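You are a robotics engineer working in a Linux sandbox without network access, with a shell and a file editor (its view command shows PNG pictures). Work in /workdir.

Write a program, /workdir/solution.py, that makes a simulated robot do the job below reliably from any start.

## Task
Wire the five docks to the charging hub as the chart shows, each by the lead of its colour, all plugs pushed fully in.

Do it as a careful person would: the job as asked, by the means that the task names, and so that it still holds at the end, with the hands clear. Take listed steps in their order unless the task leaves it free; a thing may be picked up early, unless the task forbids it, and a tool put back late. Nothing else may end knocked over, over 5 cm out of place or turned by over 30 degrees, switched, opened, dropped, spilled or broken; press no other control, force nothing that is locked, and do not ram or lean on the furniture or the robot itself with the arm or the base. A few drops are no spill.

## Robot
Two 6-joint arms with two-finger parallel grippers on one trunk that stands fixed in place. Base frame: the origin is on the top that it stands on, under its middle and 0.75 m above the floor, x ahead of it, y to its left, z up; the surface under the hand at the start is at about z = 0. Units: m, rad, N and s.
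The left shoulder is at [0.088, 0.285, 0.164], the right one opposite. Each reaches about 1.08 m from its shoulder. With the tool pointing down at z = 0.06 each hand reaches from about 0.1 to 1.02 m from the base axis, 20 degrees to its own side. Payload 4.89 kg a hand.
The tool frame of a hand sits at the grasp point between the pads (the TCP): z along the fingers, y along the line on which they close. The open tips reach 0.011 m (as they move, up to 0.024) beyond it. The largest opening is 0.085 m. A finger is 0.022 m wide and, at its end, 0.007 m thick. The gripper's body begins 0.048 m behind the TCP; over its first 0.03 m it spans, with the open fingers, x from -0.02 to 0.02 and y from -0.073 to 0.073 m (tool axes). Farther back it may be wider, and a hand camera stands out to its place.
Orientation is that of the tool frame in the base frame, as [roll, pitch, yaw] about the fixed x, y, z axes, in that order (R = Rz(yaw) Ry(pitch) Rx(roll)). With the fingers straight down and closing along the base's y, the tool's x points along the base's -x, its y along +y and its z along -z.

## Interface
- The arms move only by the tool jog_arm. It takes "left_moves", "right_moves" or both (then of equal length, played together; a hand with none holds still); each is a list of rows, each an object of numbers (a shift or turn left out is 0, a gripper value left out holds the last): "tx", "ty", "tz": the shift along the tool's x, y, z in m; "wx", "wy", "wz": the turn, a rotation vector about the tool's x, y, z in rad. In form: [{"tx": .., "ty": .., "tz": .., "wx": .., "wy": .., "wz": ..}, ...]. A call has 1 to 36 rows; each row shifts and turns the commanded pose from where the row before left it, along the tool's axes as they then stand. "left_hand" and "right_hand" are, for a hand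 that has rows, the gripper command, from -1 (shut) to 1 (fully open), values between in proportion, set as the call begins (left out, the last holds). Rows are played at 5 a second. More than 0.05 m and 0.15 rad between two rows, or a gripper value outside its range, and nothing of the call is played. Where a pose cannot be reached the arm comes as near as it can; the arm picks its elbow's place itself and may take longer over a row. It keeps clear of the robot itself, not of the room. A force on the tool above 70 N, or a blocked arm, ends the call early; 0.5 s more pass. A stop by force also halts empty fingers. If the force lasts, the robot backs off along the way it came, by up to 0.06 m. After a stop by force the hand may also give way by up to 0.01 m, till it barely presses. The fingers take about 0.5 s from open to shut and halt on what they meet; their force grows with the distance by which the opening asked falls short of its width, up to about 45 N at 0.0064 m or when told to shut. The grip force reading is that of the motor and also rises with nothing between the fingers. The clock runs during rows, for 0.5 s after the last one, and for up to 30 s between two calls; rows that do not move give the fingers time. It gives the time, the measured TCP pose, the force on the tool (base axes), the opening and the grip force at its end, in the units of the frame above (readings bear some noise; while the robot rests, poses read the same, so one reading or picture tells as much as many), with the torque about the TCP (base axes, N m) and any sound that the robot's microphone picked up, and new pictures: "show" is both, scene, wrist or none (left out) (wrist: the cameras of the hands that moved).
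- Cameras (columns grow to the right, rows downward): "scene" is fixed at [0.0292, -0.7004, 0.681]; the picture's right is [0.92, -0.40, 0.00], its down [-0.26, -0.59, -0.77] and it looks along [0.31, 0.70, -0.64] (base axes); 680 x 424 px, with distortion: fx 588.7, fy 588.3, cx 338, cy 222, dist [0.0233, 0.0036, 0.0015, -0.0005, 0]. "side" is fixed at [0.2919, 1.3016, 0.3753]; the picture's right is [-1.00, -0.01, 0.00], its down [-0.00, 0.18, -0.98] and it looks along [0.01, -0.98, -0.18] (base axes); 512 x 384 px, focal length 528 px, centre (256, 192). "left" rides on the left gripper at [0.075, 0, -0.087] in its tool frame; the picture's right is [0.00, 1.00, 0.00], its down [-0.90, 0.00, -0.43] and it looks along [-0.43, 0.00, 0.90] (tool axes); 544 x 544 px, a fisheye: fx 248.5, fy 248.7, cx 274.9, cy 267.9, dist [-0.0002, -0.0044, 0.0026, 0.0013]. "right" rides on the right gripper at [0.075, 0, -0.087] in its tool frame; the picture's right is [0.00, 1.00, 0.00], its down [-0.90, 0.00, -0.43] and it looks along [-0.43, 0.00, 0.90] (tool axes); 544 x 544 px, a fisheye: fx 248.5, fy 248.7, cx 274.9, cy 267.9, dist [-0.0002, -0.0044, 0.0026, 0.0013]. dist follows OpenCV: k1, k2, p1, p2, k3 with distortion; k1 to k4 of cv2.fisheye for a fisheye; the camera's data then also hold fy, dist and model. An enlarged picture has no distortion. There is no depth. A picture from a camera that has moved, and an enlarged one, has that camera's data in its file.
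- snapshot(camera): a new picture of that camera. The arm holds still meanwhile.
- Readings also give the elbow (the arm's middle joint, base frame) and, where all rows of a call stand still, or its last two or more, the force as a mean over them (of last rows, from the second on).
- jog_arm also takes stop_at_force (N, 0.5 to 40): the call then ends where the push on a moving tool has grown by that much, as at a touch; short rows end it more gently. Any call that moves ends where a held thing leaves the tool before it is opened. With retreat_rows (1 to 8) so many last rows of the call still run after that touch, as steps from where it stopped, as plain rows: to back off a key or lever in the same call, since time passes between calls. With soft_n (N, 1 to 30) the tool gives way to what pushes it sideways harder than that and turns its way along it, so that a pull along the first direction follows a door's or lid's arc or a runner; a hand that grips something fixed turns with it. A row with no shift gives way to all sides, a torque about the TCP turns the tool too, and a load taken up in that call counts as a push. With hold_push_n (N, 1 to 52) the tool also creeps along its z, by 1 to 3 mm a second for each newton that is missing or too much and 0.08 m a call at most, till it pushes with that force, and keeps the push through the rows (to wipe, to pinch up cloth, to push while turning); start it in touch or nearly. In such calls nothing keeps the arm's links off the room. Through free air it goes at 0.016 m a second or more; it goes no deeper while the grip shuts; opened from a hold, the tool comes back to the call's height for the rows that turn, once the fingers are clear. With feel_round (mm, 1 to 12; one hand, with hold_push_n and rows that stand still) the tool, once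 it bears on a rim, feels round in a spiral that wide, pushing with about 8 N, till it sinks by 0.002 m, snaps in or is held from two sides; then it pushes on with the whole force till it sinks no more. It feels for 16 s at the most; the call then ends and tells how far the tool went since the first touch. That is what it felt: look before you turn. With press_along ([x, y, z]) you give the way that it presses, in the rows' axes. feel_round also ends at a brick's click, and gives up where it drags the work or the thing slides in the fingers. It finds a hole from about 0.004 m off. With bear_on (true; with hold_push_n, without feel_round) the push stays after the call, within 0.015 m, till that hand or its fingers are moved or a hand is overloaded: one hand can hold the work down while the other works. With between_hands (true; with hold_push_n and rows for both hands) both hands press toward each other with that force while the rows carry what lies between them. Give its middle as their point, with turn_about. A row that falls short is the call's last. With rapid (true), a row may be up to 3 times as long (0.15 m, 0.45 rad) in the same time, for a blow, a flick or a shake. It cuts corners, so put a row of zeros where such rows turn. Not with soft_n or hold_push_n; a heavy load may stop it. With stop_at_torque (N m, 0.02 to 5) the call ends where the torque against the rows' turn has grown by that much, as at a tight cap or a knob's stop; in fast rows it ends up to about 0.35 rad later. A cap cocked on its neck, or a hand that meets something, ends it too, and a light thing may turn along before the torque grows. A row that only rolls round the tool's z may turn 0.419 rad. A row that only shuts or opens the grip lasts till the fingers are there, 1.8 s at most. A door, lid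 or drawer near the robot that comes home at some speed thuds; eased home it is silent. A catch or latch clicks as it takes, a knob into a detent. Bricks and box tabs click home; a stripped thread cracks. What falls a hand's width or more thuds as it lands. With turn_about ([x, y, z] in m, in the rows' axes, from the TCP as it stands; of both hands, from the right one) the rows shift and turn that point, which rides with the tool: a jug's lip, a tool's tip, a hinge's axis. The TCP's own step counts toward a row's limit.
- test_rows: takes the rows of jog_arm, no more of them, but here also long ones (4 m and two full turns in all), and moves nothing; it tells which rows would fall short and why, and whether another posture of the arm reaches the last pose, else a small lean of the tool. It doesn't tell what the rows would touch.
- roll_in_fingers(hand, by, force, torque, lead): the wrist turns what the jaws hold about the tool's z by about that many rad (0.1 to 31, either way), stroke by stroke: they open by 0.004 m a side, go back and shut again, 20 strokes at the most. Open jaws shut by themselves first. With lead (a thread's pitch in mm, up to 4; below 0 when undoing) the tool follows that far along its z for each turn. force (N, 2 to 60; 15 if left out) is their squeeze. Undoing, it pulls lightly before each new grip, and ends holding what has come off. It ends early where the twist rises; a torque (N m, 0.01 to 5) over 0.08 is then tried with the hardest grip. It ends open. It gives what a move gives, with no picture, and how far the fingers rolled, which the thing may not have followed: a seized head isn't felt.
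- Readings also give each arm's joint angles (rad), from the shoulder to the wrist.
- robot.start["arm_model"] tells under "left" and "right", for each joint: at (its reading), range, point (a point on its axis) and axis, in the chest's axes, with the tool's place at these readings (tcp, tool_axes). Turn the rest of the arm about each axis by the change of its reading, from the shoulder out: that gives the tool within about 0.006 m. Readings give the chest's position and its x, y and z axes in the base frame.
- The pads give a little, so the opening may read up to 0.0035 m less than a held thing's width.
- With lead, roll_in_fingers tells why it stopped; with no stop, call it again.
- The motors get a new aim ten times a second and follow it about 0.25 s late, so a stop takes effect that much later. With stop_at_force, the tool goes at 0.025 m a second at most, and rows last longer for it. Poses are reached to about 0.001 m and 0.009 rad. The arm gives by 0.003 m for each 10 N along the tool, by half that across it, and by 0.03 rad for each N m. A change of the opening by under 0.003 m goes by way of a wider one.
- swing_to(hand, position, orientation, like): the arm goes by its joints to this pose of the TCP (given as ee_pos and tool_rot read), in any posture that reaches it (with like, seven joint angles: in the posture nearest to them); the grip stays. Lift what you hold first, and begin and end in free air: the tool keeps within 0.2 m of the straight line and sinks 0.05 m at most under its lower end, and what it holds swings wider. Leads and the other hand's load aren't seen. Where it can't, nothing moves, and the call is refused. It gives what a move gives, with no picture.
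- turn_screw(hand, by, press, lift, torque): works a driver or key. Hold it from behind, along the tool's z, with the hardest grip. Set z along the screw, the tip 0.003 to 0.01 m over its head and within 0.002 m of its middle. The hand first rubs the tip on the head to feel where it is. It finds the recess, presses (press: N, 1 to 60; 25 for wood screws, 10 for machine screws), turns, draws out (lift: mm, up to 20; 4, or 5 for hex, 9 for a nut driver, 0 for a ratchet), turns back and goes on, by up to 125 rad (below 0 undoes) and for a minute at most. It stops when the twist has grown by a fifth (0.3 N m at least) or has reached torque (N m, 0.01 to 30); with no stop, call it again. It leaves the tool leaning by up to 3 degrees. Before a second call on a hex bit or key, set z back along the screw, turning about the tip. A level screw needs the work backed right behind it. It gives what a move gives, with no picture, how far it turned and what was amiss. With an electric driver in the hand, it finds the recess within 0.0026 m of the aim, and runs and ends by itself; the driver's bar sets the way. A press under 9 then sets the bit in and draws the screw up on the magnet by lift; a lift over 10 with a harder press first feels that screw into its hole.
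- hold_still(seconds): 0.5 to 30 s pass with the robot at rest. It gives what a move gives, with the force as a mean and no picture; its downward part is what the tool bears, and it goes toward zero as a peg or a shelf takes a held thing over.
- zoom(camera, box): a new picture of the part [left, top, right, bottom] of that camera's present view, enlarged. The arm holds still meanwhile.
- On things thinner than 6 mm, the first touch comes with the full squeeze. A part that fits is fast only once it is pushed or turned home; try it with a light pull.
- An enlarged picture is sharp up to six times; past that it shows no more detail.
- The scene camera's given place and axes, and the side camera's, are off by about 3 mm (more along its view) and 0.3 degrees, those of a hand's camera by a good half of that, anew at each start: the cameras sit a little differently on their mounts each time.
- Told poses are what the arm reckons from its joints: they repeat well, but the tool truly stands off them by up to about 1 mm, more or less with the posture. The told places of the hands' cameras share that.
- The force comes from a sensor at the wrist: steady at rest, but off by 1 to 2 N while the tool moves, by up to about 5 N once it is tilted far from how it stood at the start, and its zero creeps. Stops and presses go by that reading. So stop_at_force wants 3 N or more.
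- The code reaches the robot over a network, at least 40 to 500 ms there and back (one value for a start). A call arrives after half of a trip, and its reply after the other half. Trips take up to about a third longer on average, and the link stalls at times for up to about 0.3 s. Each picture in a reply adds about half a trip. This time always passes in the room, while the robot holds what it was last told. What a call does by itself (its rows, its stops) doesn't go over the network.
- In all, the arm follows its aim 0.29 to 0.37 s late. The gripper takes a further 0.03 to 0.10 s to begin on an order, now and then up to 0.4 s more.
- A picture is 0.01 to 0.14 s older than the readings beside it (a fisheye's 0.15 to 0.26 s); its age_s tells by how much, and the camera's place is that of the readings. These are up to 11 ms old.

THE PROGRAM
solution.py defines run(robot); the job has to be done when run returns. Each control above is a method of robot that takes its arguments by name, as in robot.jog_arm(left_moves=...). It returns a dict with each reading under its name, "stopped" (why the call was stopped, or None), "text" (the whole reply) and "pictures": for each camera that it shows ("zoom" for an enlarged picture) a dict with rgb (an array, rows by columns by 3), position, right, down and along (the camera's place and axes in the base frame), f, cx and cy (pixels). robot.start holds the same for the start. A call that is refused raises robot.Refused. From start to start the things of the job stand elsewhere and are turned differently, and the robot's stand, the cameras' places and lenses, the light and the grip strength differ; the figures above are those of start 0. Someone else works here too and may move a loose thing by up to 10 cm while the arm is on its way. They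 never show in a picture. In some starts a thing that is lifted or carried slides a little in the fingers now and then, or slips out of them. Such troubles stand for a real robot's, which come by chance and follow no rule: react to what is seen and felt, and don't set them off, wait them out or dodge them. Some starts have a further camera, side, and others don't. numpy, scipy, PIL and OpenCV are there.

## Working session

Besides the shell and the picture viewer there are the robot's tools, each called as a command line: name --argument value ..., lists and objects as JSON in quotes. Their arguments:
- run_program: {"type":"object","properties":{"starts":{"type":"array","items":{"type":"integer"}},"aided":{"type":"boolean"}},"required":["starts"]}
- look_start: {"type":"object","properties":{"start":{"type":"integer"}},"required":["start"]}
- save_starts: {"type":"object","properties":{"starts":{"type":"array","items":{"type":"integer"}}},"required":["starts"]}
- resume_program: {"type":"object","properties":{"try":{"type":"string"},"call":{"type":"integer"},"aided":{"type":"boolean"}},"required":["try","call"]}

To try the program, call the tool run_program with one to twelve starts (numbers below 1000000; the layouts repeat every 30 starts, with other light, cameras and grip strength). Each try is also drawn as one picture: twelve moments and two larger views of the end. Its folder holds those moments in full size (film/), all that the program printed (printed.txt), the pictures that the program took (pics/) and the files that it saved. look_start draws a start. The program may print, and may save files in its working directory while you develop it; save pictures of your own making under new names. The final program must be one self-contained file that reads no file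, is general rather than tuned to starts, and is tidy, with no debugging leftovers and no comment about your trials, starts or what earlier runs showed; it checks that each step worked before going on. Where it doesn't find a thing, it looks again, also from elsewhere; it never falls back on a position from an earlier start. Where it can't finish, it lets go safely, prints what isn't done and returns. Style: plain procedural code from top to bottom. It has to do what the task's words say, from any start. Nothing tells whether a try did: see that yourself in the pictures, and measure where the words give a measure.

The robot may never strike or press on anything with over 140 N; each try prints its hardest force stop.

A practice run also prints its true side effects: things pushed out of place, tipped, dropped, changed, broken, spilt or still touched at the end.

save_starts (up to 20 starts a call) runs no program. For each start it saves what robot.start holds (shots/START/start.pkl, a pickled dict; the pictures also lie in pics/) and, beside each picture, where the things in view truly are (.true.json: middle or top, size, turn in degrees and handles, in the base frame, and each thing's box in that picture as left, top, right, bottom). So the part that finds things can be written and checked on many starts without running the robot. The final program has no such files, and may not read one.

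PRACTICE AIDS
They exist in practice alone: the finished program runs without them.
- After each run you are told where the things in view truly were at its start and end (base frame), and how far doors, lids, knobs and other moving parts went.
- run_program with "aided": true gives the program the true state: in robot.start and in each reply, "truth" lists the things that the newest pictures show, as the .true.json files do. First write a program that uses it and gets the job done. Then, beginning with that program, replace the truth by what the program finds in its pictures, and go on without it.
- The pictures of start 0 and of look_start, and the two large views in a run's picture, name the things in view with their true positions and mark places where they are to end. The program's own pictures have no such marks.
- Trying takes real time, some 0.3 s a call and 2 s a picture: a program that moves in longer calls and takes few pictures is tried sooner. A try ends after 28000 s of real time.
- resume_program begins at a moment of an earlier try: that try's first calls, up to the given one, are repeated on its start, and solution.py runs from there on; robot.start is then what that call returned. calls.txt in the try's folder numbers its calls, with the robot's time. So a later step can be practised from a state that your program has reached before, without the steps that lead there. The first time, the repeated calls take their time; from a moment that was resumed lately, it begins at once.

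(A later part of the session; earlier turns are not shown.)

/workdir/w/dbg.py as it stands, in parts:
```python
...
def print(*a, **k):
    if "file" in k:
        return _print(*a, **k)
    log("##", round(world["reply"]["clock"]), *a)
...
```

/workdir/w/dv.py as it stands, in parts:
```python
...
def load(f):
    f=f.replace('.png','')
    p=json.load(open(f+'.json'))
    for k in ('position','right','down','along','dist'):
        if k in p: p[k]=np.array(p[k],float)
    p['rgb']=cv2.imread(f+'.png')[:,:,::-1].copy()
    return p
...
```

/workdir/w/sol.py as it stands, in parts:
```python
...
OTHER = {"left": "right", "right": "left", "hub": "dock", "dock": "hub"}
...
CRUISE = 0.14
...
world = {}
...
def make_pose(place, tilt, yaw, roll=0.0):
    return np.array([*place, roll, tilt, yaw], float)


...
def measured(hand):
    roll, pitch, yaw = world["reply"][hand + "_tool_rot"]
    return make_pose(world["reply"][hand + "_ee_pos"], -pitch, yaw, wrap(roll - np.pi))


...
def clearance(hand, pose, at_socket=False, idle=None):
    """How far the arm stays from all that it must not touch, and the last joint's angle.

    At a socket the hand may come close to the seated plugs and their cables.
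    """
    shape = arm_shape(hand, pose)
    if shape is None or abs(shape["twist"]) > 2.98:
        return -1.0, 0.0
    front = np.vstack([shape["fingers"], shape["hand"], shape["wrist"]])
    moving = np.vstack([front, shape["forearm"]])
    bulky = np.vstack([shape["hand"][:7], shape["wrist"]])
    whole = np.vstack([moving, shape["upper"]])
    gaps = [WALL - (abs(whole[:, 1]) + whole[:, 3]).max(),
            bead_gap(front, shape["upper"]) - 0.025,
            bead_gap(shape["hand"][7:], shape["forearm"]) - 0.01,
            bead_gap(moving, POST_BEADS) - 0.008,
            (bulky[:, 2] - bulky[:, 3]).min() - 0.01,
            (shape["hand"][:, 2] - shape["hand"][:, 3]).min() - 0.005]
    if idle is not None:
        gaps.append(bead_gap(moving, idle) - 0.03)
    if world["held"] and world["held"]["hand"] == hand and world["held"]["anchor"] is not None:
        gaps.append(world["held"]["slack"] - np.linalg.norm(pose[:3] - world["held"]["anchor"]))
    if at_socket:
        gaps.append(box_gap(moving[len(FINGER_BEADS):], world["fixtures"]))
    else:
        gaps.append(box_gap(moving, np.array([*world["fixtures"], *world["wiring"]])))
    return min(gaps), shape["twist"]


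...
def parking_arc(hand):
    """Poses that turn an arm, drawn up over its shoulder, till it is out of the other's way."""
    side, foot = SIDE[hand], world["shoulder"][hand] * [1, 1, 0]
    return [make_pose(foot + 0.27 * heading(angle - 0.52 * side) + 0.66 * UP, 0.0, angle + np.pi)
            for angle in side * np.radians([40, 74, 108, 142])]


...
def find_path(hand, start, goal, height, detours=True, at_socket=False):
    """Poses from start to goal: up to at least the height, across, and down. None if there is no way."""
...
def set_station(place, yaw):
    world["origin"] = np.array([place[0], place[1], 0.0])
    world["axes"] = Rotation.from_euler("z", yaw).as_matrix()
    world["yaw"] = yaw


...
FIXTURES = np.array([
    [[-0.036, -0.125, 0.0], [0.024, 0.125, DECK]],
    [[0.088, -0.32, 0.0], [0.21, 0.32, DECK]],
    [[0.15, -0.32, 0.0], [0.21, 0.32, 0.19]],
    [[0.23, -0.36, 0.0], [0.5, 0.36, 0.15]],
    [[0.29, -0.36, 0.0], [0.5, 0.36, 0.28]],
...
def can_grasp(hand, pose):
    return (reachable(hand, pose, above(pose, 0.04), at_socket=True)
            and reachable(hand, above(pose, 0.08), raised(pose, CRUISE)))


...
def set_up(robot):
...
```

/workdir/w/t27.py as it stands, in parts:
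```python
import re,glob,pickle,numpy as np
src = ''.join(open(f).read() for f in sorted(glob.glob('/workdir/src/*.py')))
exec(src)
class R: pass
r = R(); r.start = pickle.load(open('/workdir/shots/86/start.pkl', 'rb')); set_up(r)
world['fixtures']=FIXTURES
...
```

run_program --starts '[126,128,130,131,132,133]'

```text
start 126: the program ran to its end; ended at 975 s after 420 calls; force stops 0; side effects: none; picture: runs/024_start126/film.png
truly, at the start (base frame, m): red charging lead middle [0.214, 0.102, 0.002]; red wide plug middle [0.186, 0.001, 0.005], turned 177.0 degrees; red small plug middle [0.23, -0.001, 0.004], turned 176.0 degrees; blue charging lead middle [0.333, 0.214, 0.002]; blue wide plug middle [0.309, 0.112, 0.005], turned 179.0 degrees; blue small plug middle [0.353, 0.11, 0.006], turned 178.0 degrees; green charging lead middle [0.208, -0.29, 0.002]; green wide plug middle [0.156, -0.199, 0.005], turned 17.0 degrees; green small plug middle [0.198, -0.187, 0.004], turned 17.0 degrees; yellow charging lead middle [0.422, 0.214, 0.002]; yellow wide plug middle [0.394, 0.112, 0.005], turned 177.0 degrees; yellow small plug middle [0.438, 0.109, 0.006], turned 177.0 degrees; white charging lead middle [0.296, -0.404, 0.002]; white wide plug middle [0.325, -0.302, 0.005], turned -28.0 degrees; white small plug middle [0.363, -0.324, 0.004], turned -28.0 degrees; docked phone middle [0.548, 0.17, 0.105], turned -90.0 degrees
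truly, at the end (base frame, m): red charging lead middle [0.453, 0.044, 0.106]; red wide plug middle [0.374, -0.06, 0.044], turned 90.0 degrees; red small plug middle [0.486, 0.17, 0.045], turned -91.0 degrees; blue charging lead middle [0.467, -0.017, 0.062]; blue wide plug middle [0.374, -0.02, 0.044], turned 90.0 degrees; blue small plug middle [0.486, 0.035, 0.043], turned 107.0 degrees; green charging lead middle [0.413, -0.132, 0.055]; green wide plug middle [0.374, -0.14, 0.044], turned 90.0 degrees; green small plug middle [0.486, -0.1, 0.045], turned -89.0 degrees; yellow charging lead middle [0.475, -0.137, 0.073]; yellow wide plug middle [0.373, -0.1, 0.044], turned 91.0 degrees; yellow small plug middle [0.486, -0.235, 0.043], turned 114.0 degrees; white charging lead middle [0.456, -0.272, 0.066]; white wide plug middle [0.374, -0.18, 0.044], turned 90.0 degrees; white small plug middle [0.486, -0.37, 0.045], turned -88.0 degrees
the yellow plug does not stand well in the hub

start 128: the program ran to its end; ended at 1016 s after 362 calls; force stops 0; side effects: none; picture: runs/024_start128/film.png
truly, at the start (base frame, m): red charging lead middle [0.223, 0.195, 0.002]; red wide plug middle [0.165, 0.107, 0.005], turned 159.0 degrees; red small plug middle [0.206, 0.092, 0.004], turned 159.0 degrees; blue charging lead middle [0.241, 0.107, 0.002]; blue wide plug middle [0.195, 0.009, 0.005], turned -169.0 degrees; blue small plug middle [0.238, 0.016, 0.006], turned -169.0 degrees; green charging lead middle [0.243, -0.286, 0.002]; green wide plug middle [0.208, -0.188, 0.005], turned 8.0 degrees; green small plug middle [0.252, -0.183, 0.004], turned 8.0 degrees; yellow charging lead middle [0.391, 0.221, 0.002]; yellow wide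 plug middle [0.382, 0.116, 0.005], turned -173.0 degrees; yellow small plug middle [0.425, 0.121, 0.006], turned -173.0 degrees; white charging lead middle [0.389, -0.409, 0.002]; white wide plug middle [0.342, -0.315, 0.005], turned 15.0 degrees; white small plug middle [0.385, -0.305, 0.004], turned 15.0 degrees; docked phone middle [0.548, 0.17, 0.105], turned -90.0 degrees
truly, at the end (base frame, m): red charging lead middle [0.436, 0.053, 0.108]; red wide plug middle [0.374, -0.06, 0.044], turned 90.0 degrees; red small plug middle [0.486, 0.17, 0.045], turned -92.0 degrees; blue charging lead middle [0.405, 0.009, 0.049]; blue wide plug middle [0.374, -0.02, 0.044], turned 89.0 degrees; blue small plug middle [0.486, 0.035, 0.043], turned 80.0 degrees; green charging lead middle [0.407, -0.121, 0.052]; green wide plug middle [0.374, -0.14, 0.044], turned 91.0 degrees; green small plug middle [0.486, -0.1, 0.045], turned -92.0 degrees; yellow charging lead middle [0.476, -0.139, 0.075]; yellow wide plug middle [0.373, -0.1, 0.044], turned 90.0 degrees; yellow small plug middle [0.486, -0.235, 0.043], turned 82.0 degrees; white charging lead middle [0.463, -0.262, 0.07]; white wide plug middle [0.374, -0.18, 0.044], turned 90.0 degrees; white small plug middle [0.485, -0.37, 0.045], turned 91.0 degrees

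start 130: the program ran to its end; ended at 923 s after 370 calls; force stops 0; side effects: none; picture: runs/024_start130/film.png
truly, at the start (base frame, m): red charging lead middle [0.117, 0.206, 0.002]; red wide plug middle [0.104, 0.101, 0.005], turned -175.0 degrees; red small plug middle [0.148, 0.106, 0.004], turned -175.0 degrees; blue charging lead middle [0.252, 0.174, 0.002]; blue wide plug middle [0.221, 0.073, 0.005], turned 175.0 degrees; blue small plug middle [0.264, 0.069, 0.006], turned 175.0 degrees; green charging lead middle [0.104, -0.237, 0.002]; green wide plug middle [0.133, -0.135, 0.005], turned -28.0 degrees; green small plug middle [0.171, -0.157, 0.004], turned -28.0 degrees; yellow charging lead middle [0.384, 0.276, 0.002]; yellow wide plug middle [0.34, 0.183, 0.005], turned 162.0 degrees; yellow small plug middle [0.381, 0.169, 0.006], turned 162.0 degrees; white charging lead middle [0.367, -0.321, 0.002]; white wide plug middle [0.3, -0.244, 0.005], turned 36.0 degrees; white small plug middle [0.336, -0.219, 0.004], turned 36.0 degrees; docked phone middle [0.498, 0.22, 0.105], turned -90.0 degrees
truly, at the end (base frame, m): red charging lead middle [0.376, 0.105, 0.064]; red wide plug middle [0.324, -0.01, 0.044], turned 90.0 degrees; red small plug middle [0.435, 0.22, 0.045], turned -91.0 degrees; blue charging lead middle [0.408, 0.025, 0.065]; blue wide plug middle [0.324, 0.03, 0.044], turned 90.0 degrees; blue small plug middle [0.436, 0.085, 0.043], turned 86.0 degrees; green charging lead middle [0.416, -0.1, 0.047]; green wide plug middle [0.324, -0.09, 0.044], turned 90.0 degrees; green small plug middle [0.436, -0.05, 0.045], turned -90.0 degrees; yellow charging lead middle [0.428, -0.095, 0.091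]; yellow wide plug middle [0.324, -0.05, 0.044], turned 90.0 degrees; yellow small plug middle [0.436, -0.185, 0.043], turned 98.0 degrees; white charging lead middle [0.391, -0.222, 0.05]; white wide plug middle [0.324, -0.13, 0.044], turned 89.0 degrees; white small plug middle [0.436, -0.32, 0.045], turned 91.0 degrees

start 131: the program ran to its end; ended at 1088 s after 460 calls; force stops 0; side effects: none; picture: runs/024_start131/film.png
truly, at the start (base frame, m): red charging lead middle [0.195, 0.267, 0.002]; red wide plug middle [0.129, 0.185, 0.005], turned 153.0 degrees; red small plug middle [0.169, 0.166, 0.004], turned 153.0 degrees; blue charging lead middle [0.214, 0.191, 0.002]; blue wide plug middle [0.165, 0.094, 0.005], turned -171.0 degrees; blue small plug middle [0.209, 0.101, 0.006], turned -171.0 degrees; green charging lead middle [0.251, -0.176, 0.002]; green wide plug middle [0.196, -0.087, 0.005], turned 20.0 degrees; green small plug middle [0.237, -0.073, 0.004], turned 20.0 degrees; yellow charging lead middle [0.289, 0.33, 0.002]; yellow wide plug middle [0.277, 0.226, 0.005], turned -174.0 degrees; yellow small plug middle [0.321, 0.23, 0.006], turned -174.0 degrees; white charging lead middle [0.166, -0.259, 0.002]; white wide plug middle [0.15, -0.155, 0.005], turned -4.0 degrees; white small plug middle [0.194, -0.159, 0.004], turned -4.0 degrees; docked torch middle [0.498, -0.135, 0.088], turned -90.0 degrees
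truly, at the end (base frame, m): red charging lead middle [0.386, 0.154, 0.107]; red wide plug middle [0.324, 0.04, 0.044], turned 90.0 degrees; red small plug middle [0.435, 0.27, 0.045], turned -91.0 degrees; blue charging lead middle [0.425, 0.076, 0.063]; blue wide plug middle [0.324, 0.08, 0.044], turned 89.0 degrees; blue small plug middle [0.436, 0.135, 0.043], turned -104.0 degrees; green charging lead middle [0.42, -0.059, 0.063]; green wide plug middle [0.324, -0.04, 0.044], turned 90.0 degrees; green small plug middle [0.436, 0.0, 0.045], turned 90.0 degrees; yellow charging lead middle [0.425, -0.037, 0.072]; yellow wide plug middle [0.323, 0.0, 0.044], turned 90.0 degrees; yellow small plug middle [0.436, -0.135, 0.043], turned 119.0 degrees; white charging lead middle [0.394, -0.172, 0.049]; white wide plug middle [0.324, -0.08, 0.044], turned 90.0 degrees; white small plug middle [0.436, -0.27, 0.045], turned 90.0 degrees
red lead, hub end: the lead slipped in the fingers

start 132: the program ran to its end; ended at 300 s after 113 calls; force stops 0; side effects: none; picture: runs/024_start132/film.png
truly, at the start (base frame, m): red charging lead middle [0.1, 0.241, 0.004]; red wide plug middle [0.078, 0.136, 0.005], turned -16.0 degrees; red small plug middle [0.107, 0.153, 0.004], turned 14.0 degrees; blue charging lead middle [0.191, 0.227, 0.002]; blue wide plug middle [0.176, 0.127, 0.005], turned -178.0 degrees; blue small plug middle [0.214, 0.123, 0.006], turned -179.0 degrees; green charging lead middle [0.206, -0.314, 0.002]; green wide plug middle [0.155, -0.222, 0.005], turned 17.0 degrees; green small plug middle [0.197, -0.211, 0.004], turned 17.0 degrees; yellow charging lead middle [0.272, 0.283, 0.002]; yellow wide plug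 middle [0.299, 0.181, 0.005], turned -153.0 degrees; yellow small plug middle [0.338, 0.201, 0.006], turned -153.0 degrees; white charging lead middle [0.333, -0.289, 0.002]; white wide plug middle [0.31, -0.186, 0.005], turned 1.0 degrees; white small plug middle [0.354, -0.187, 0.004], turned 1.0 degrees; docked torch middle [0.498, -0.135, 0.088], turned -90.0 degrees
truly, at the end (base frame, m): red charging lead middle [0.1, 0.241, 0.004]; red wide plug middle [0.078, 0.136, 0.005], turned -16.0 degrees; red small plug middle [0.107, 0.153, 0.004], turned 14.0 degrees; blue charging lead middle [0.191, 0.227, 0.002]; blue wide plug middle [0.176, 0.127, 0.005], turned -178.0 degrees; blue small plug middle [0.214, 0.123, 0.006], turned -179.0 degrees; green charging lead middle [0.333, -0.131, 0.037]; green wide plug middle [0.324, -0.04, 0.044], turned 90.0 degrees; green small plug middle [0.255, -0.213, 0.007], turned -59.0 degrees; yellow charging lead middle [0.272, 0.283, 0.002]; yellow wide plug middle [0.299, 0.181, 0.005], turned -153.0 degrees; yellow small plug middle [0.338, 0.201, 0.006], turned -153.0 degrees; white charging lead middle [0.337, -0.288, 0.002]; white wide plug middle [0.311, -0.186, 0.005], turned 2.0 degrees; white small plug middle [0.354, -0.187, 0.004], turned 1.0 degrees; docked torch middle [0.498, -0.135, 0.088], turned -90.0 degrees
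no free way for the right hand
no free way for the right hand
no free way for the right hand
no free way for the right hand
no free way for the right hand
no free way for the right hand
no free way for the right hand
no free way for the right hand
no loose yellow plug is to be seen
no free way for the right hand
no free way for the right hand
no free way for the right hand
no free way for the right hand
no free way for the right hand
no free way for the right hand
no free way for the right hand
no free way for the right hand
no free way for the right hand
no free way for the right hand
no free way for the right hand
no free way for the right hand
no free way for the right hand
no free way for the right hand
no loose blue plug is to be seen
no free way for the right hand
no free way for the right hand
no free way for the right hand
no free way for the right hand
no free way for the right hand
no free way for the right hand
no free way for the right hand
no free way for the right hand
no free way for the right hand
no free way for the right hand
no free way for the right hand
no free way for the right hand
no free way for the right hand
no free way for the right hand
no loose white plug is to be seen
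no free way for the right hand
no free way for the right hand
no free way for the right hand
no free way for the right hand
no free way for the right hand
no free way for the right hand
no free way for the right hand
no free way for the right hand
no free way for the right hand
no free way for the right hand
no free way for the right hand
no free way for the right hand
no free way for the right hand
no free way for the right hand
no loose red plug is to be seen
no free way for the right hand
no free way for the right hand
no free way for the right hand
no free way for the right hand
no free way for the right hand
no free way for the right hand
no free way for the right hand
no free way for the right hand
no view of the seated plugs
no free way for the right hand
no free way for the right hand
not done: the green lead is not plugged into the dock
not done: the yellow lead is not plugged into the hub
not done: the yellow lead is not plugged into the dock
not done: the blue lead is not plugged into the hub
not done: the blue lead is not plugged into the dock
not done: the white lead is not plugged into the hub
not done: the white lead is not plugged into the dock
not done: the red lead is not plugged into the hub
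not done: the red lead is not plugged into the dock

start 133: the program ran to its end; ended at 3696 s after 1743 calls; force stops 1, the hardest at 70 N; side effects: none; picture: runs/024_start133/film.png
truly, at the start (base frame, m): red charging lead middle [0.081, 0.182, 0.002]; red wide plug middle [0.116, 0.083, 0.005], turned -149.0 degrees; red small plug middle [0.153, 0.107, 0.004], turned -149.0 degrees; blue charging lead middle [0.201, 0.185, 0.002]; blue wide plug middle [0.208, 0.08, 0.005], turned -164.0 degrees; blue small plug middle [0.25, 0.092, 0.006], turned -164.0 degrees; green charging lead middle [0.196, -0.339, 0.002]; green wide plug middle [0.165, -0.238, 0.005], turned 5.0 degrees; green small plug middle [0.209, -0.236, 0.004], turned 5.0 degrees; yellow charging lead middle [0.351, 0.297, 0.002]; yellow wide plug middle [0.331, 0.193, 0.005], turned -178.0 degrees; yellow small plug middle [0.375, 0.194, 0.006], turned -179.0 degrees; white charging lead middle [0.346, -0.304, 0.002]; white wide plug middle [0.311, -0.205, 0.005], turned 7.0 degrees; white small plug middle [0.355, -0.2, 0.004], turned 8.0 degrees; docked torch middle [0.498, -0.135, 0.088], turned -90.0 degrees
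truly, at the end (base frame, m): red charging lead middle [0.226, 0.028, 0.015]; red wide plug middle [0.21, 0.144, 0.009], turned -55.0 degrees; red small plug middle [0.215, -0.101, 0.006], turned 114.0 degrees; blue charging lead middle [0.429, 0.088, 0.058]; blue wide plug middle [0.324, 0.08, 0.043], turned 90.0 degrees; blue small plug middle [0.436, 0.135, 0.043], turned 112.0 degrees; green charging lead middle [0.24, -0.082, 0.035]; green wide plug middle [0.324, -0.04, 0.044], turned 89.0 degrees; green small plug middle [0.124, -0.092, 0.008], turned 85.0 degrees; yellow charging lead middle [0.405, -0.025, 0.06]; yellow wide plug middle [0.324, 0.0, 0.044], turned -91.0 degrees; yellow small plug middle [0.435, -0.135, 0.044], turned 147.0 degrees; white charging lead middle [0.42, -0.161, 0.085]; white wide plug middle [0.325, -0.08, 0.044], turned 90.0 degrees; white small plug middle [0.436, -0.27, 0.045], turned -89.0 degrees; docked torch middle [0.498, -0.135, 0.088], turned -90.0 degrees
ead, dock end: no free way for the left hand
no free way for the left hand
no free way for the left hand
no free way for the left hand
no free way for the left hand
no free way for the left hand
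no free way for the left hand
no free way for the left hand
no free way for the left hand
no free way for the left hand
no free way for the left hand
no free way for the left hand
no free way for the left hand
no free way for the left hand
no free way for the left hand
no loose green plug is to be seen
green lead, dock end: no free way for the left hand
no free way for the left hand
no free way for the left hand
no free way for the left hand
no free way for the left hand
no free way for the left hand
no free way for the left hand
no free way for the left hand
no free way for the left hand
no free way for the left hand
no free way for the left hand
no free way for the left hand
no free way for the left hand
no free way for the left hand
no free way for the left hand
no loose green plug is to be seen
green lead, dock end: no free way for the left hand
no free way for the left hand
no free way for the left hand
no free way for the left hand
no free way for the left hand
no free way for the left hand
no free way for the left hand
no free way for the left hand
no free way for the left hand
no free way for the left hand
no free way for the left hand
no free way for the left hand
no free way for the left hand
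no free way for the left hand
no free way for the left hand
no loose green plug is to be seen
green lead, dock end: no free way for the left hand
no free way for the left hand
no free way for the left hand
no free way for the left hand
no free way for the left hand
no free way for the left hand
no free way for the left hand
no free way for the left hand
no free way for the left hand
no free way for the left hand
no free way for the left hand
no free way for the left hand
no free way for the left hand
no free way for the left hand
no free way for the left hand
no loose red plug is to be seen
no free way for the left hand
no free way for the left hand
no free way for the left hand
no free way for the left hand
no free way for the left hand
no free way for the left hand
no free way for the left hand
no free way for the left hand
no view of the seated plugs
no free way for the left hand
no free way for the left hand
not done: the green lead is not plugged into the dock
not done: the red lead is not plugged into the hub
not done: the red lead is not plugged into the dock
```

```bash
cd /workdir; uniq -c runs/024_start132/printed.txt | head -12; echo; uniq -c runs/024_start133/printed.txt | head -70 | cut -c1-150; tail -12 runs/024_start132/calls.txt; ls runs/024_start132/pics | tail -6; ls runs/024_start132/film
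```

```text
     14 no free way for the right hand
      1 no loose green plug is to be seen
      1 green lead, dock end: no free way for the right hand
     14 no free way for the right hand
      1 no loose green plug is to be seen
      1 green lead, dock end: no free way for the right hand
     14 no free way for the right hand
      1 no loose green plug is to be seen
      1 green lead, dock end: no free way for the right hand
     14 no free way for the right hand
      1 no loose green plug is to be seen
      1 green lead, dock end: no free way for the right hand

      2 the green plug does not stand well in the dock
      1 the yellow plug does not stand well in the hub
      1 the yellow plug does not stand well in the dock
      1 the red plug does not stand well in the hub
      1 the red plug does not stand well in the dock
      2 yellow lead, hub end: the fingers came down on something
      1 yellow lead, dock end: the fingers came down on something
      1 red lead, hub end: the left hand did not arrive: out of reach
     14 no free way for the left hand
      1 no loose green plug is to be seen
      1 green lead, dock end: no free way for the left hand
     14 no free way for the left hand
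      1 no loose green plug is to be seen
      1 green lead, dock end: no free way for the left hand
     14 no free way for the left hand
      1 no loose green plug is to be seen
      1 green lead, dock end: no free way for the left hand
     14 no free way for the left hand
      1 no loose green plug is to be seen
      1 green lead, dock end: no free way for the left hand
     14 no free way for the left hand
      1 no loose green plug is to be seen
      1 green lead, dock end: no free way for the left hand
     14 no free way for the left hand
      1 no loose green plug is to be seen
      1 green lead, dock end: no free way for the left hand
     14 no free way for the left hand
      1 no loose green plug is to be seen
      1 green lead, dock end: no free way for the left hand
     14 no free way for the left hand
      1 no loose green plug is to be seen
      1 green lead, dock end: no free way for the left hand
     14 no free way for the left hand
      1 no loose red plug is to be seen
      8 no free way for the left hand
      1 no view of the seated plugs
      2 no free way for the left hand
      1 not done: the green lead is not plugged into the dock
      1 not done: the red lead is not plugged into the hub
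      1 not done: the red lead is not plugged into the dock
102 253.4 s zoom
103 263.0 s jog_arm
104 270.4 s jog_arm
105 272.1 s jog_arm
106 272.6 s zoom
107 274.7 s jog_arm
108 277.0 s jog_arm
109 279.0 s jog_arm
110 292.8 s jog_arm
111 295.1 s jog_arm
112 297.1 s jog_arm
113 299.8 s jog_arm
128_zoom.json
128_zoom.png
131_zoom.json
131_zoom.png
136_zoom.json
136_zoom.png
00_0s.png
01_20s.png
02_42s.png
03_62s.png
04_83s.png
05_104s.png
06_121s.png
07_148s.png
08_174s.png
09_208s.png
10_253s.png
11_300s.png
```

View /workdir/runs/024_start132/film.png

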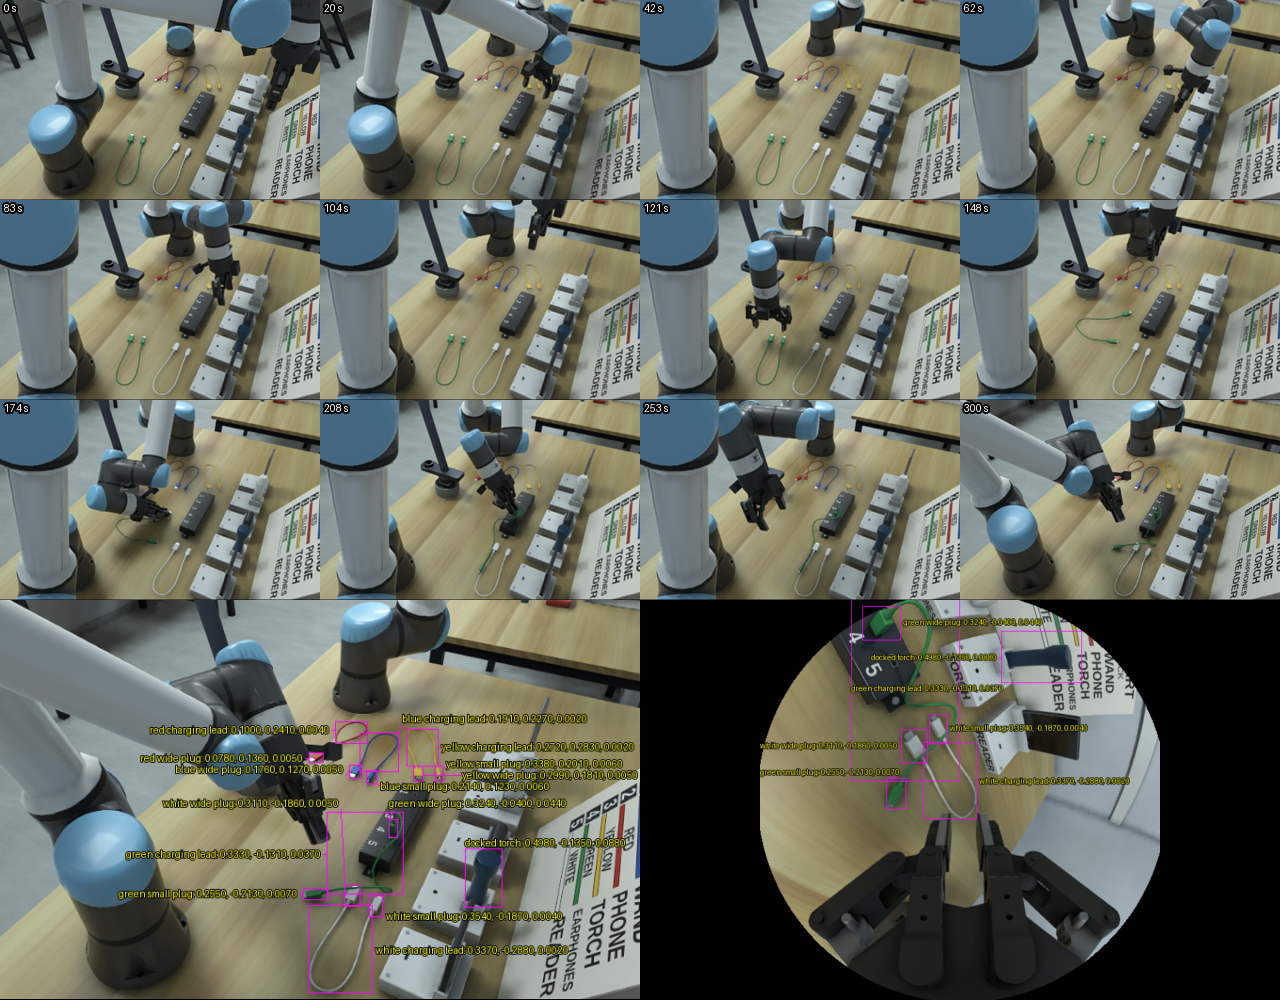

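View /workdir/runs/024_start133/film.png

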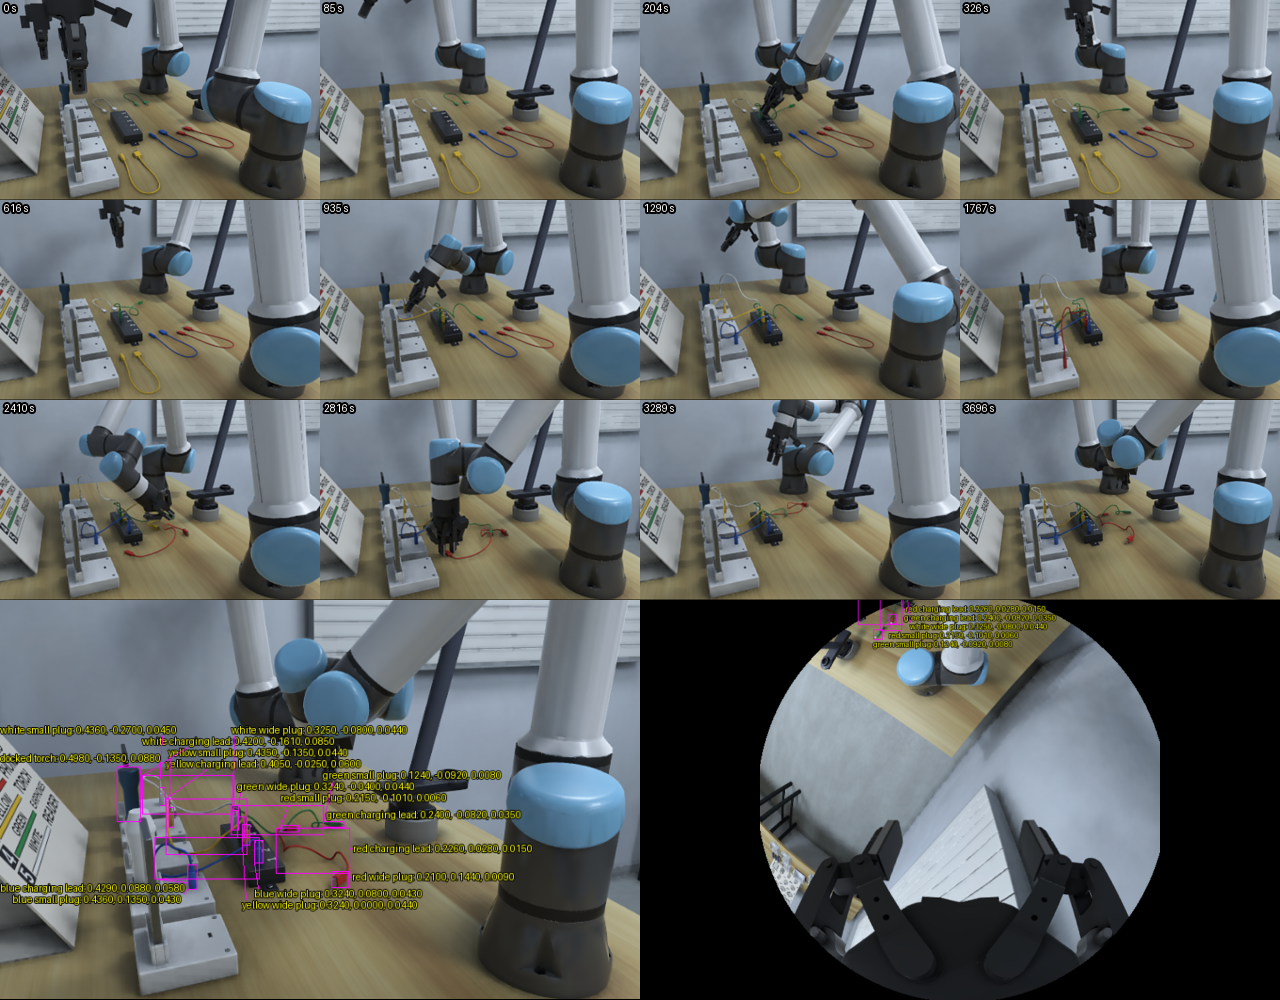

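```bash
cd /workdir && ls runs/024_start133/film; ls runs/024_start133/pics | wc -l; ls runs/024_start133/pics | grep png | tr '\n' ' ' | cut -c1-900; cat w/pk.py; awk '{print $2, $4}' runs/024_start133/calls.txt | python3 -c "
import sys
L=[l.split() for l in sys.stdin]
run=0
for i,(t,n) in enumerate(L):
    if n=='zoom': run+=1
    else:
        if run>=7: print('check-like',i,t,run)
        run=0
"; cat runs/024_start133/pics/$(ls runs/024_start133/pics | grep json | head -1) | head -c 600
```

```text
00_0s.png
01_85s.png
02_204s.png
03_326s.png
04_616s.png
05_935s.png
06_1290s.png
07_1767s.png
08_2410s.png
09_2816s.png
10_3289s.png
11_3696s.png
1362
000_left.png 000_right.png 000_scene.png 000_side.png 004_right.png 007_zoom.png 009_zoom.png 012_zoom.png 014_zoom.png 017_zoom.png 019_zoom.png 024_zoom.png 026_zoom.png 029_zoom.png 031_zoom.png 034_zoom.png 036_zoom.png 039_zoom.png 041_zoom.png 044_zoom.png 046_zoom.png 049_zoom.png 051_zoom.png 054_left.png 055_zoom.png 056_zoom.png 058_left.png 061_left.png 062_zoom.png 063_zoom.png 066_zoom.png 070_zoom.png 083_left.png 084_zoom.png 085_zoom.png 087_zoom.png 091_zoom.png 1000_zoom.png 1001_zoom.png 1002_zoom.png 1004_zoom.png 1008_zoom.png 1018_right.png 1019_zoom.png 1020_zoom.png 1021_zoom.png 1022_zoom.png 1023_zoom.png 1024_zoom.png 1026_zoom.png 1029_zoom.png 1039_right.png 1040_zoom.png 1041_zoom.png 1042_zoom.png 1043_zoom.png 1044_zoom.png 1045_zoom.png 1047_zoom.png 1050_zoom.png 1060_right.png 1061_zoom.png 1062_zoom.png 1063_zoom.png 1064_zoom.png 1065_zoom.png 1066_zo
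# usage: pk.py run:pic,pic run:pic ... [cols scale]
from off import *
fs=[];lab=[];cols=6;sc=0.5
for a in sys.argv[1:]:
    if a.startswith('c='): cols=int(a[2:]); continue
    if a.startswith('s='): sc=float(a[2:]); continue
    run,ps=a.split(':'); P=pics(run)
    for p in ps.split(','):
        for q in (range(int(p.split('-')[0]),int(p.split('-')[1])+1) if '-' in p[1:] else [int(p)]):
            fs.append(P[q-1] if q>0 else P[q]); lab.append(f"{run.split('start')[1]} p{q}")
cv2.imwrite('m.png',montage(fs,cols,sc,lab))
check-like 631 1516.7 9
check-like 641 1526.0 9
check-like 688 1639.0 10
check-like 699 1649.2 10
check-like 719 1685.3 10
check-like 730 1696.3 10
check-like 748 1727.4 9
check-like 758 1736.6 9
check-like 814 1816.2 9
check-like 824 1825.5 9
check-like 1606 3432.9 7
check-like 1614 3441.2 7
{"position": [0.4157, 0.3984, 0.3716], "right": [0.0019, 1.0, -0.0016], "down": [0.9031, -0.001, 0.4293], "along": [0.4293, -0.0022, -0.9031], "f": 248.5, "cx": 274.9, "cy": 267.9, "fy": 248.7, "dist": [-0.0002, -0.0044, 0.0026, 0.0013], "model": "fisheye", "age_s": 0.236}
```

```bash
cd /workdir/runs/024_start133 && python3 - <<'EOF'
import cv2,glob,numpy as np,os
fs=sorted(glob.glob('pics/*.png'),key=lambda f:int(os.path.basename(f).split('_')[0]))
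ids=[int(os.path.basename(f).split('_')[0]) for f in fs]
print([(i,f.split('_')[-1][0]) for i,f in zip(ids,fs) if 90<i<400])
sel=[f for i,f in zip(ids,fs) if 110<i<300]
ims=[]
for f in sel[:48]:
    im=cv2.resize(cv2.imread(f),(190,190)); cv2.putText(im,os.path.basename(f)[:-4],(3,14),0,0.45,(0,0,255),1); ims.append(im)
while len(ims)%8: ims.append(np.zeros_like(ims[0]))
cv2.imwrite('/workdir/w/m.png',np.vstack([np.hstack(ims[i:i+8]) for i in range(0,len(ims),8)]))
EOF
sed -n '100,175p' calls.txt | awk '{printf "%s:%s:%s ", $1,$2,substr($4,1,1)}'
```

```text
[(91, 'z'), (126, 'l'), (127, 'z'), (128, 'z'), (129, 'z'), (130, 'z'), (131, 'z'), (132, 'z'), (134, 'z'), (137, 'z'), (140, 'z'), (151, 'l'), (152, 'z'), (153, 'z'), (154, 'z'), (156, 'z'), (157, 'z'), (158, 'z'), (160, 'z'), (165, 'z'), (176, 'l'), (177, 'z'), (179, 'z'), (180, 'z'), (181, 'z'), (182, 'z'), (183, 'z'), (185, 'z'), (188, 'z'), (200, 'l'), (201, 'z'), (202, 'z'), (203, 'z'), (204, 'z'), (205, 'z'), (206, 'z'), (208, 'z'), (211, 'z'), (222, 'l'), (223, 'z'), (224, 'z'), (226, 'z'), (227, 'z'), (228, 'z'), (229, 'z'), (231, 'z'), (235, 'z'), (247, 'l'), (248, 'z'), (249, 'z'), (250, 'z'), (251, 'z'), (252, 'z'), (253, 'z'), (255, 'z'), (260, 'z'), (271, 'r'), (272, 'z'), (273, 'z'), (274, 'z'), (275, 'z'), (276, 'z'), (277, 'z'), (279, 'z'), (282, 'z'), (293, 'r'), (294, 'z'), (296, 'z'), (299, 'z'), (311, 'r'), (312, 'z'), (313, 'z'), (315, 'z'), (316, 'z'), (317, 'z'), (318, 'z'), (320, 'z'), (323, 'z'), (334, 'r'), (335, 'z'), (336, 'z'), (337, 'z'), (338, 'z'), (339, 'z'), (340, 'z'), (342, 'z'), (344, 'z'), (346, 'z'), (353, 'z'), (363, 'l'), (365, 'z'), (366, 'z'), (367, 'z'), (368, 'z'), (369, 'z'), (370, 'z'), (372, 'z'), (375, 'z'), (386, 'l'), (387, 'z'), (388, 'z'), (389, 'z'), (390, 'z'),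 (391, 'z'), (392, 'z'), (394, 'z'), (397, 'z')]
100:232.4:s 101:233.5:z 102:234.2:z 103:235.1:z 104:235.8:z 105:236.5:z 106:237.4:z 107:240.2:j 108:240.5:z 109:243.4:j 110:243.8:z 111:248.0:j 112:249.7:j 113:250.0:z 114:251.8:j 115:253.9:j 116:255.4:j 117:264.1:j 118:266.3:j 119:267.8:j 120:270.1:j 121:273.6:j 122:275.3:j 123:275.6:s 124:276.6:z 125:277.4:z 126:278.2:z 127:279.1:z 128:279.9:z 129:280.7:z 130:283.9:j 131:284.2:z 132:293.2:j 133:295.1:j 134:296.8:j 135:297.1:z 136:298.9:j 137:301.0:j 138:302.5:j 139:309.3:j 140:311.4:j 141:312.9:j 142:315.2:j 143:323.4:j 144:325.1:j 145:325.3:s 146:326.4:z 147:327.1:z 148:327.9:z 149:328.7:z 150:329.5:z 151:330.3:z 152:333.2:j 153:333.5:z 154:337.2:j 155:339.1:j 156:339.4:z 157:341.2:j 158:343.4:j 159:344.9:j 160:352.3:j 161:354.5:j 162:356.0:j 163:358.3:j 164:362.4:j 165:364.3:j 166:364.6:s 167:365.7:z 168:366.4:z 169:367.1:z 170:368.0:z 171:368.9:z 172:369.8:z 173:372.9:j 174:373.2:z 175:378.1:j 
```

View /workdir/w/m.png

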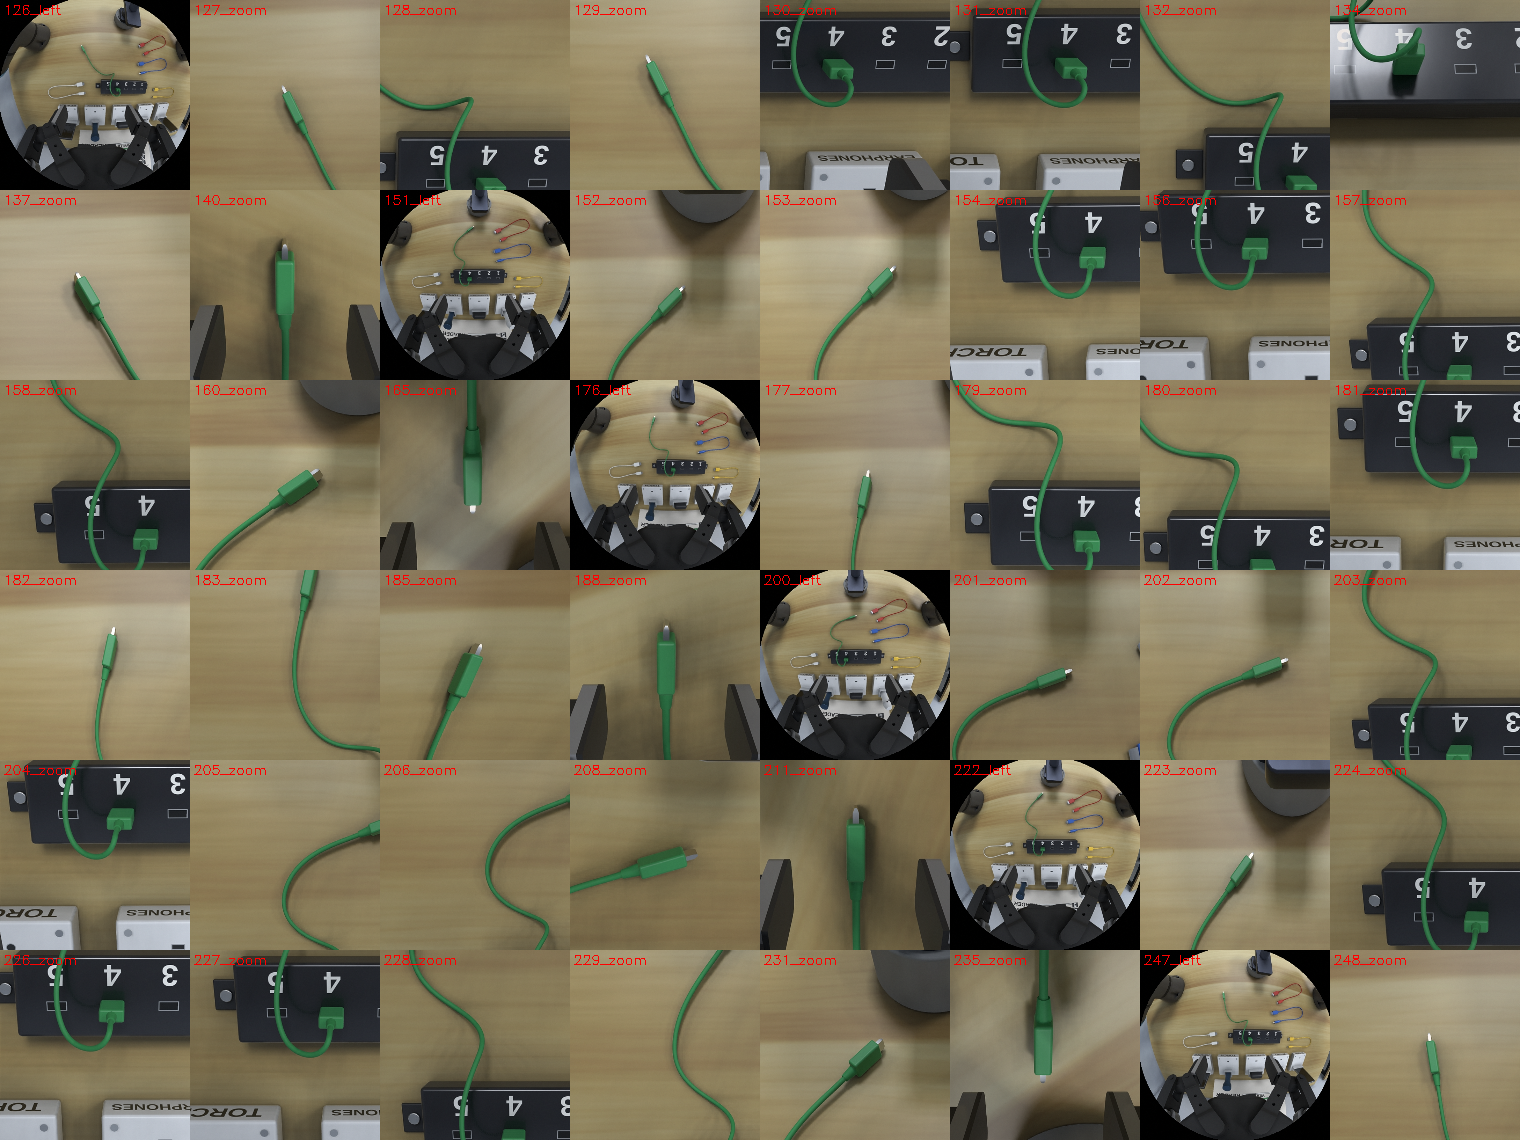

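```bash
cd /workdir && python3 - <<'EOF'
import pickle
s=pickle.load(open('shots/86/start.pkl','rb'))
print(s['arm_model']['left']['range'], s['left_joint angles'], s['right_joint angles'])
EOF
grep -n "swing_to" -r w/*.py src_v1 | head -5
cat > w/t28.py <<'EOF'
import re,glob,pickle,time,numpy as np
src = ''.join(open(f).read() for f in sorted(glob.glob('/workdir/src/*.py')))
exec(src)
class R: pass
r = R(); r.start = pickle.load(open('/workdir/shots/86/start.pkl', 'rb')); set_up(r)
world['fixtures']=FIXTURES; set_station([0.324,0.0],0.0)
def put(hand,pose):
    world['reply']={**world['reply'],hand+'_ee_pos':pose[:3],hand+'_tool_rot':[pose[3]+np.pi,-pose[4],pose[5]]}
rng=np.random.default_rng(1); n=0; stuck=[]
t0=time.time()
while n<250:
    hand=['left','right'][rng.integers(2)]
    put(OTHER[hand],parking_arc(OTHER[hand])[-1])
    pose=make_pose([rng.uniform(0.08,0.4),rng.uniform(-0.36,0.36),0.14],rng.choice([0,0.2,-0.2,0.4,-0.4,0.6,-0.6,0.96]),rng.uniform(-np.pi,np.pi),rng.choice([0,0,0.8,-0.8]))
    if not can_grasp(hand,np.r_[pose[:2],0.035,pose[3:]]): continue
    n+=1
    if not find_path(hand,pose,parking_arc(hand)[0],CRUISE):
        stuck.append((hand,pose)); print(hand,pose[:3].round(2),np.degrees(pose[3:]).round(),np.round(clearance(hand,pose),3))
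print(len(stuck),time.time()-t0); pickle.dump(stuck,open('/workdir/w/stuck.pkl','wb'))
EOF
timeout 400 python3 w/t28.py
```

```text
[[-2.96706, 2.96706], [-1.65806, 1.95477], [0.0, 0.0], [0.03491, 2.86234], [-1.15192, 4.76475], [-2.96706, 2.96706], [-3.05433, 3.05433]] [0.206, 0.274, 0.0, 1.447, 1.721, 1.571, 0.204] [-0.07, 0.033, 0.0, 1.618, 1.651, 1.571, -0.07]
right [ 0.13 -0.22  0.14] [ 46.  55. -84.] [ 0.007 -0.139]
1 4.227761745452881
```

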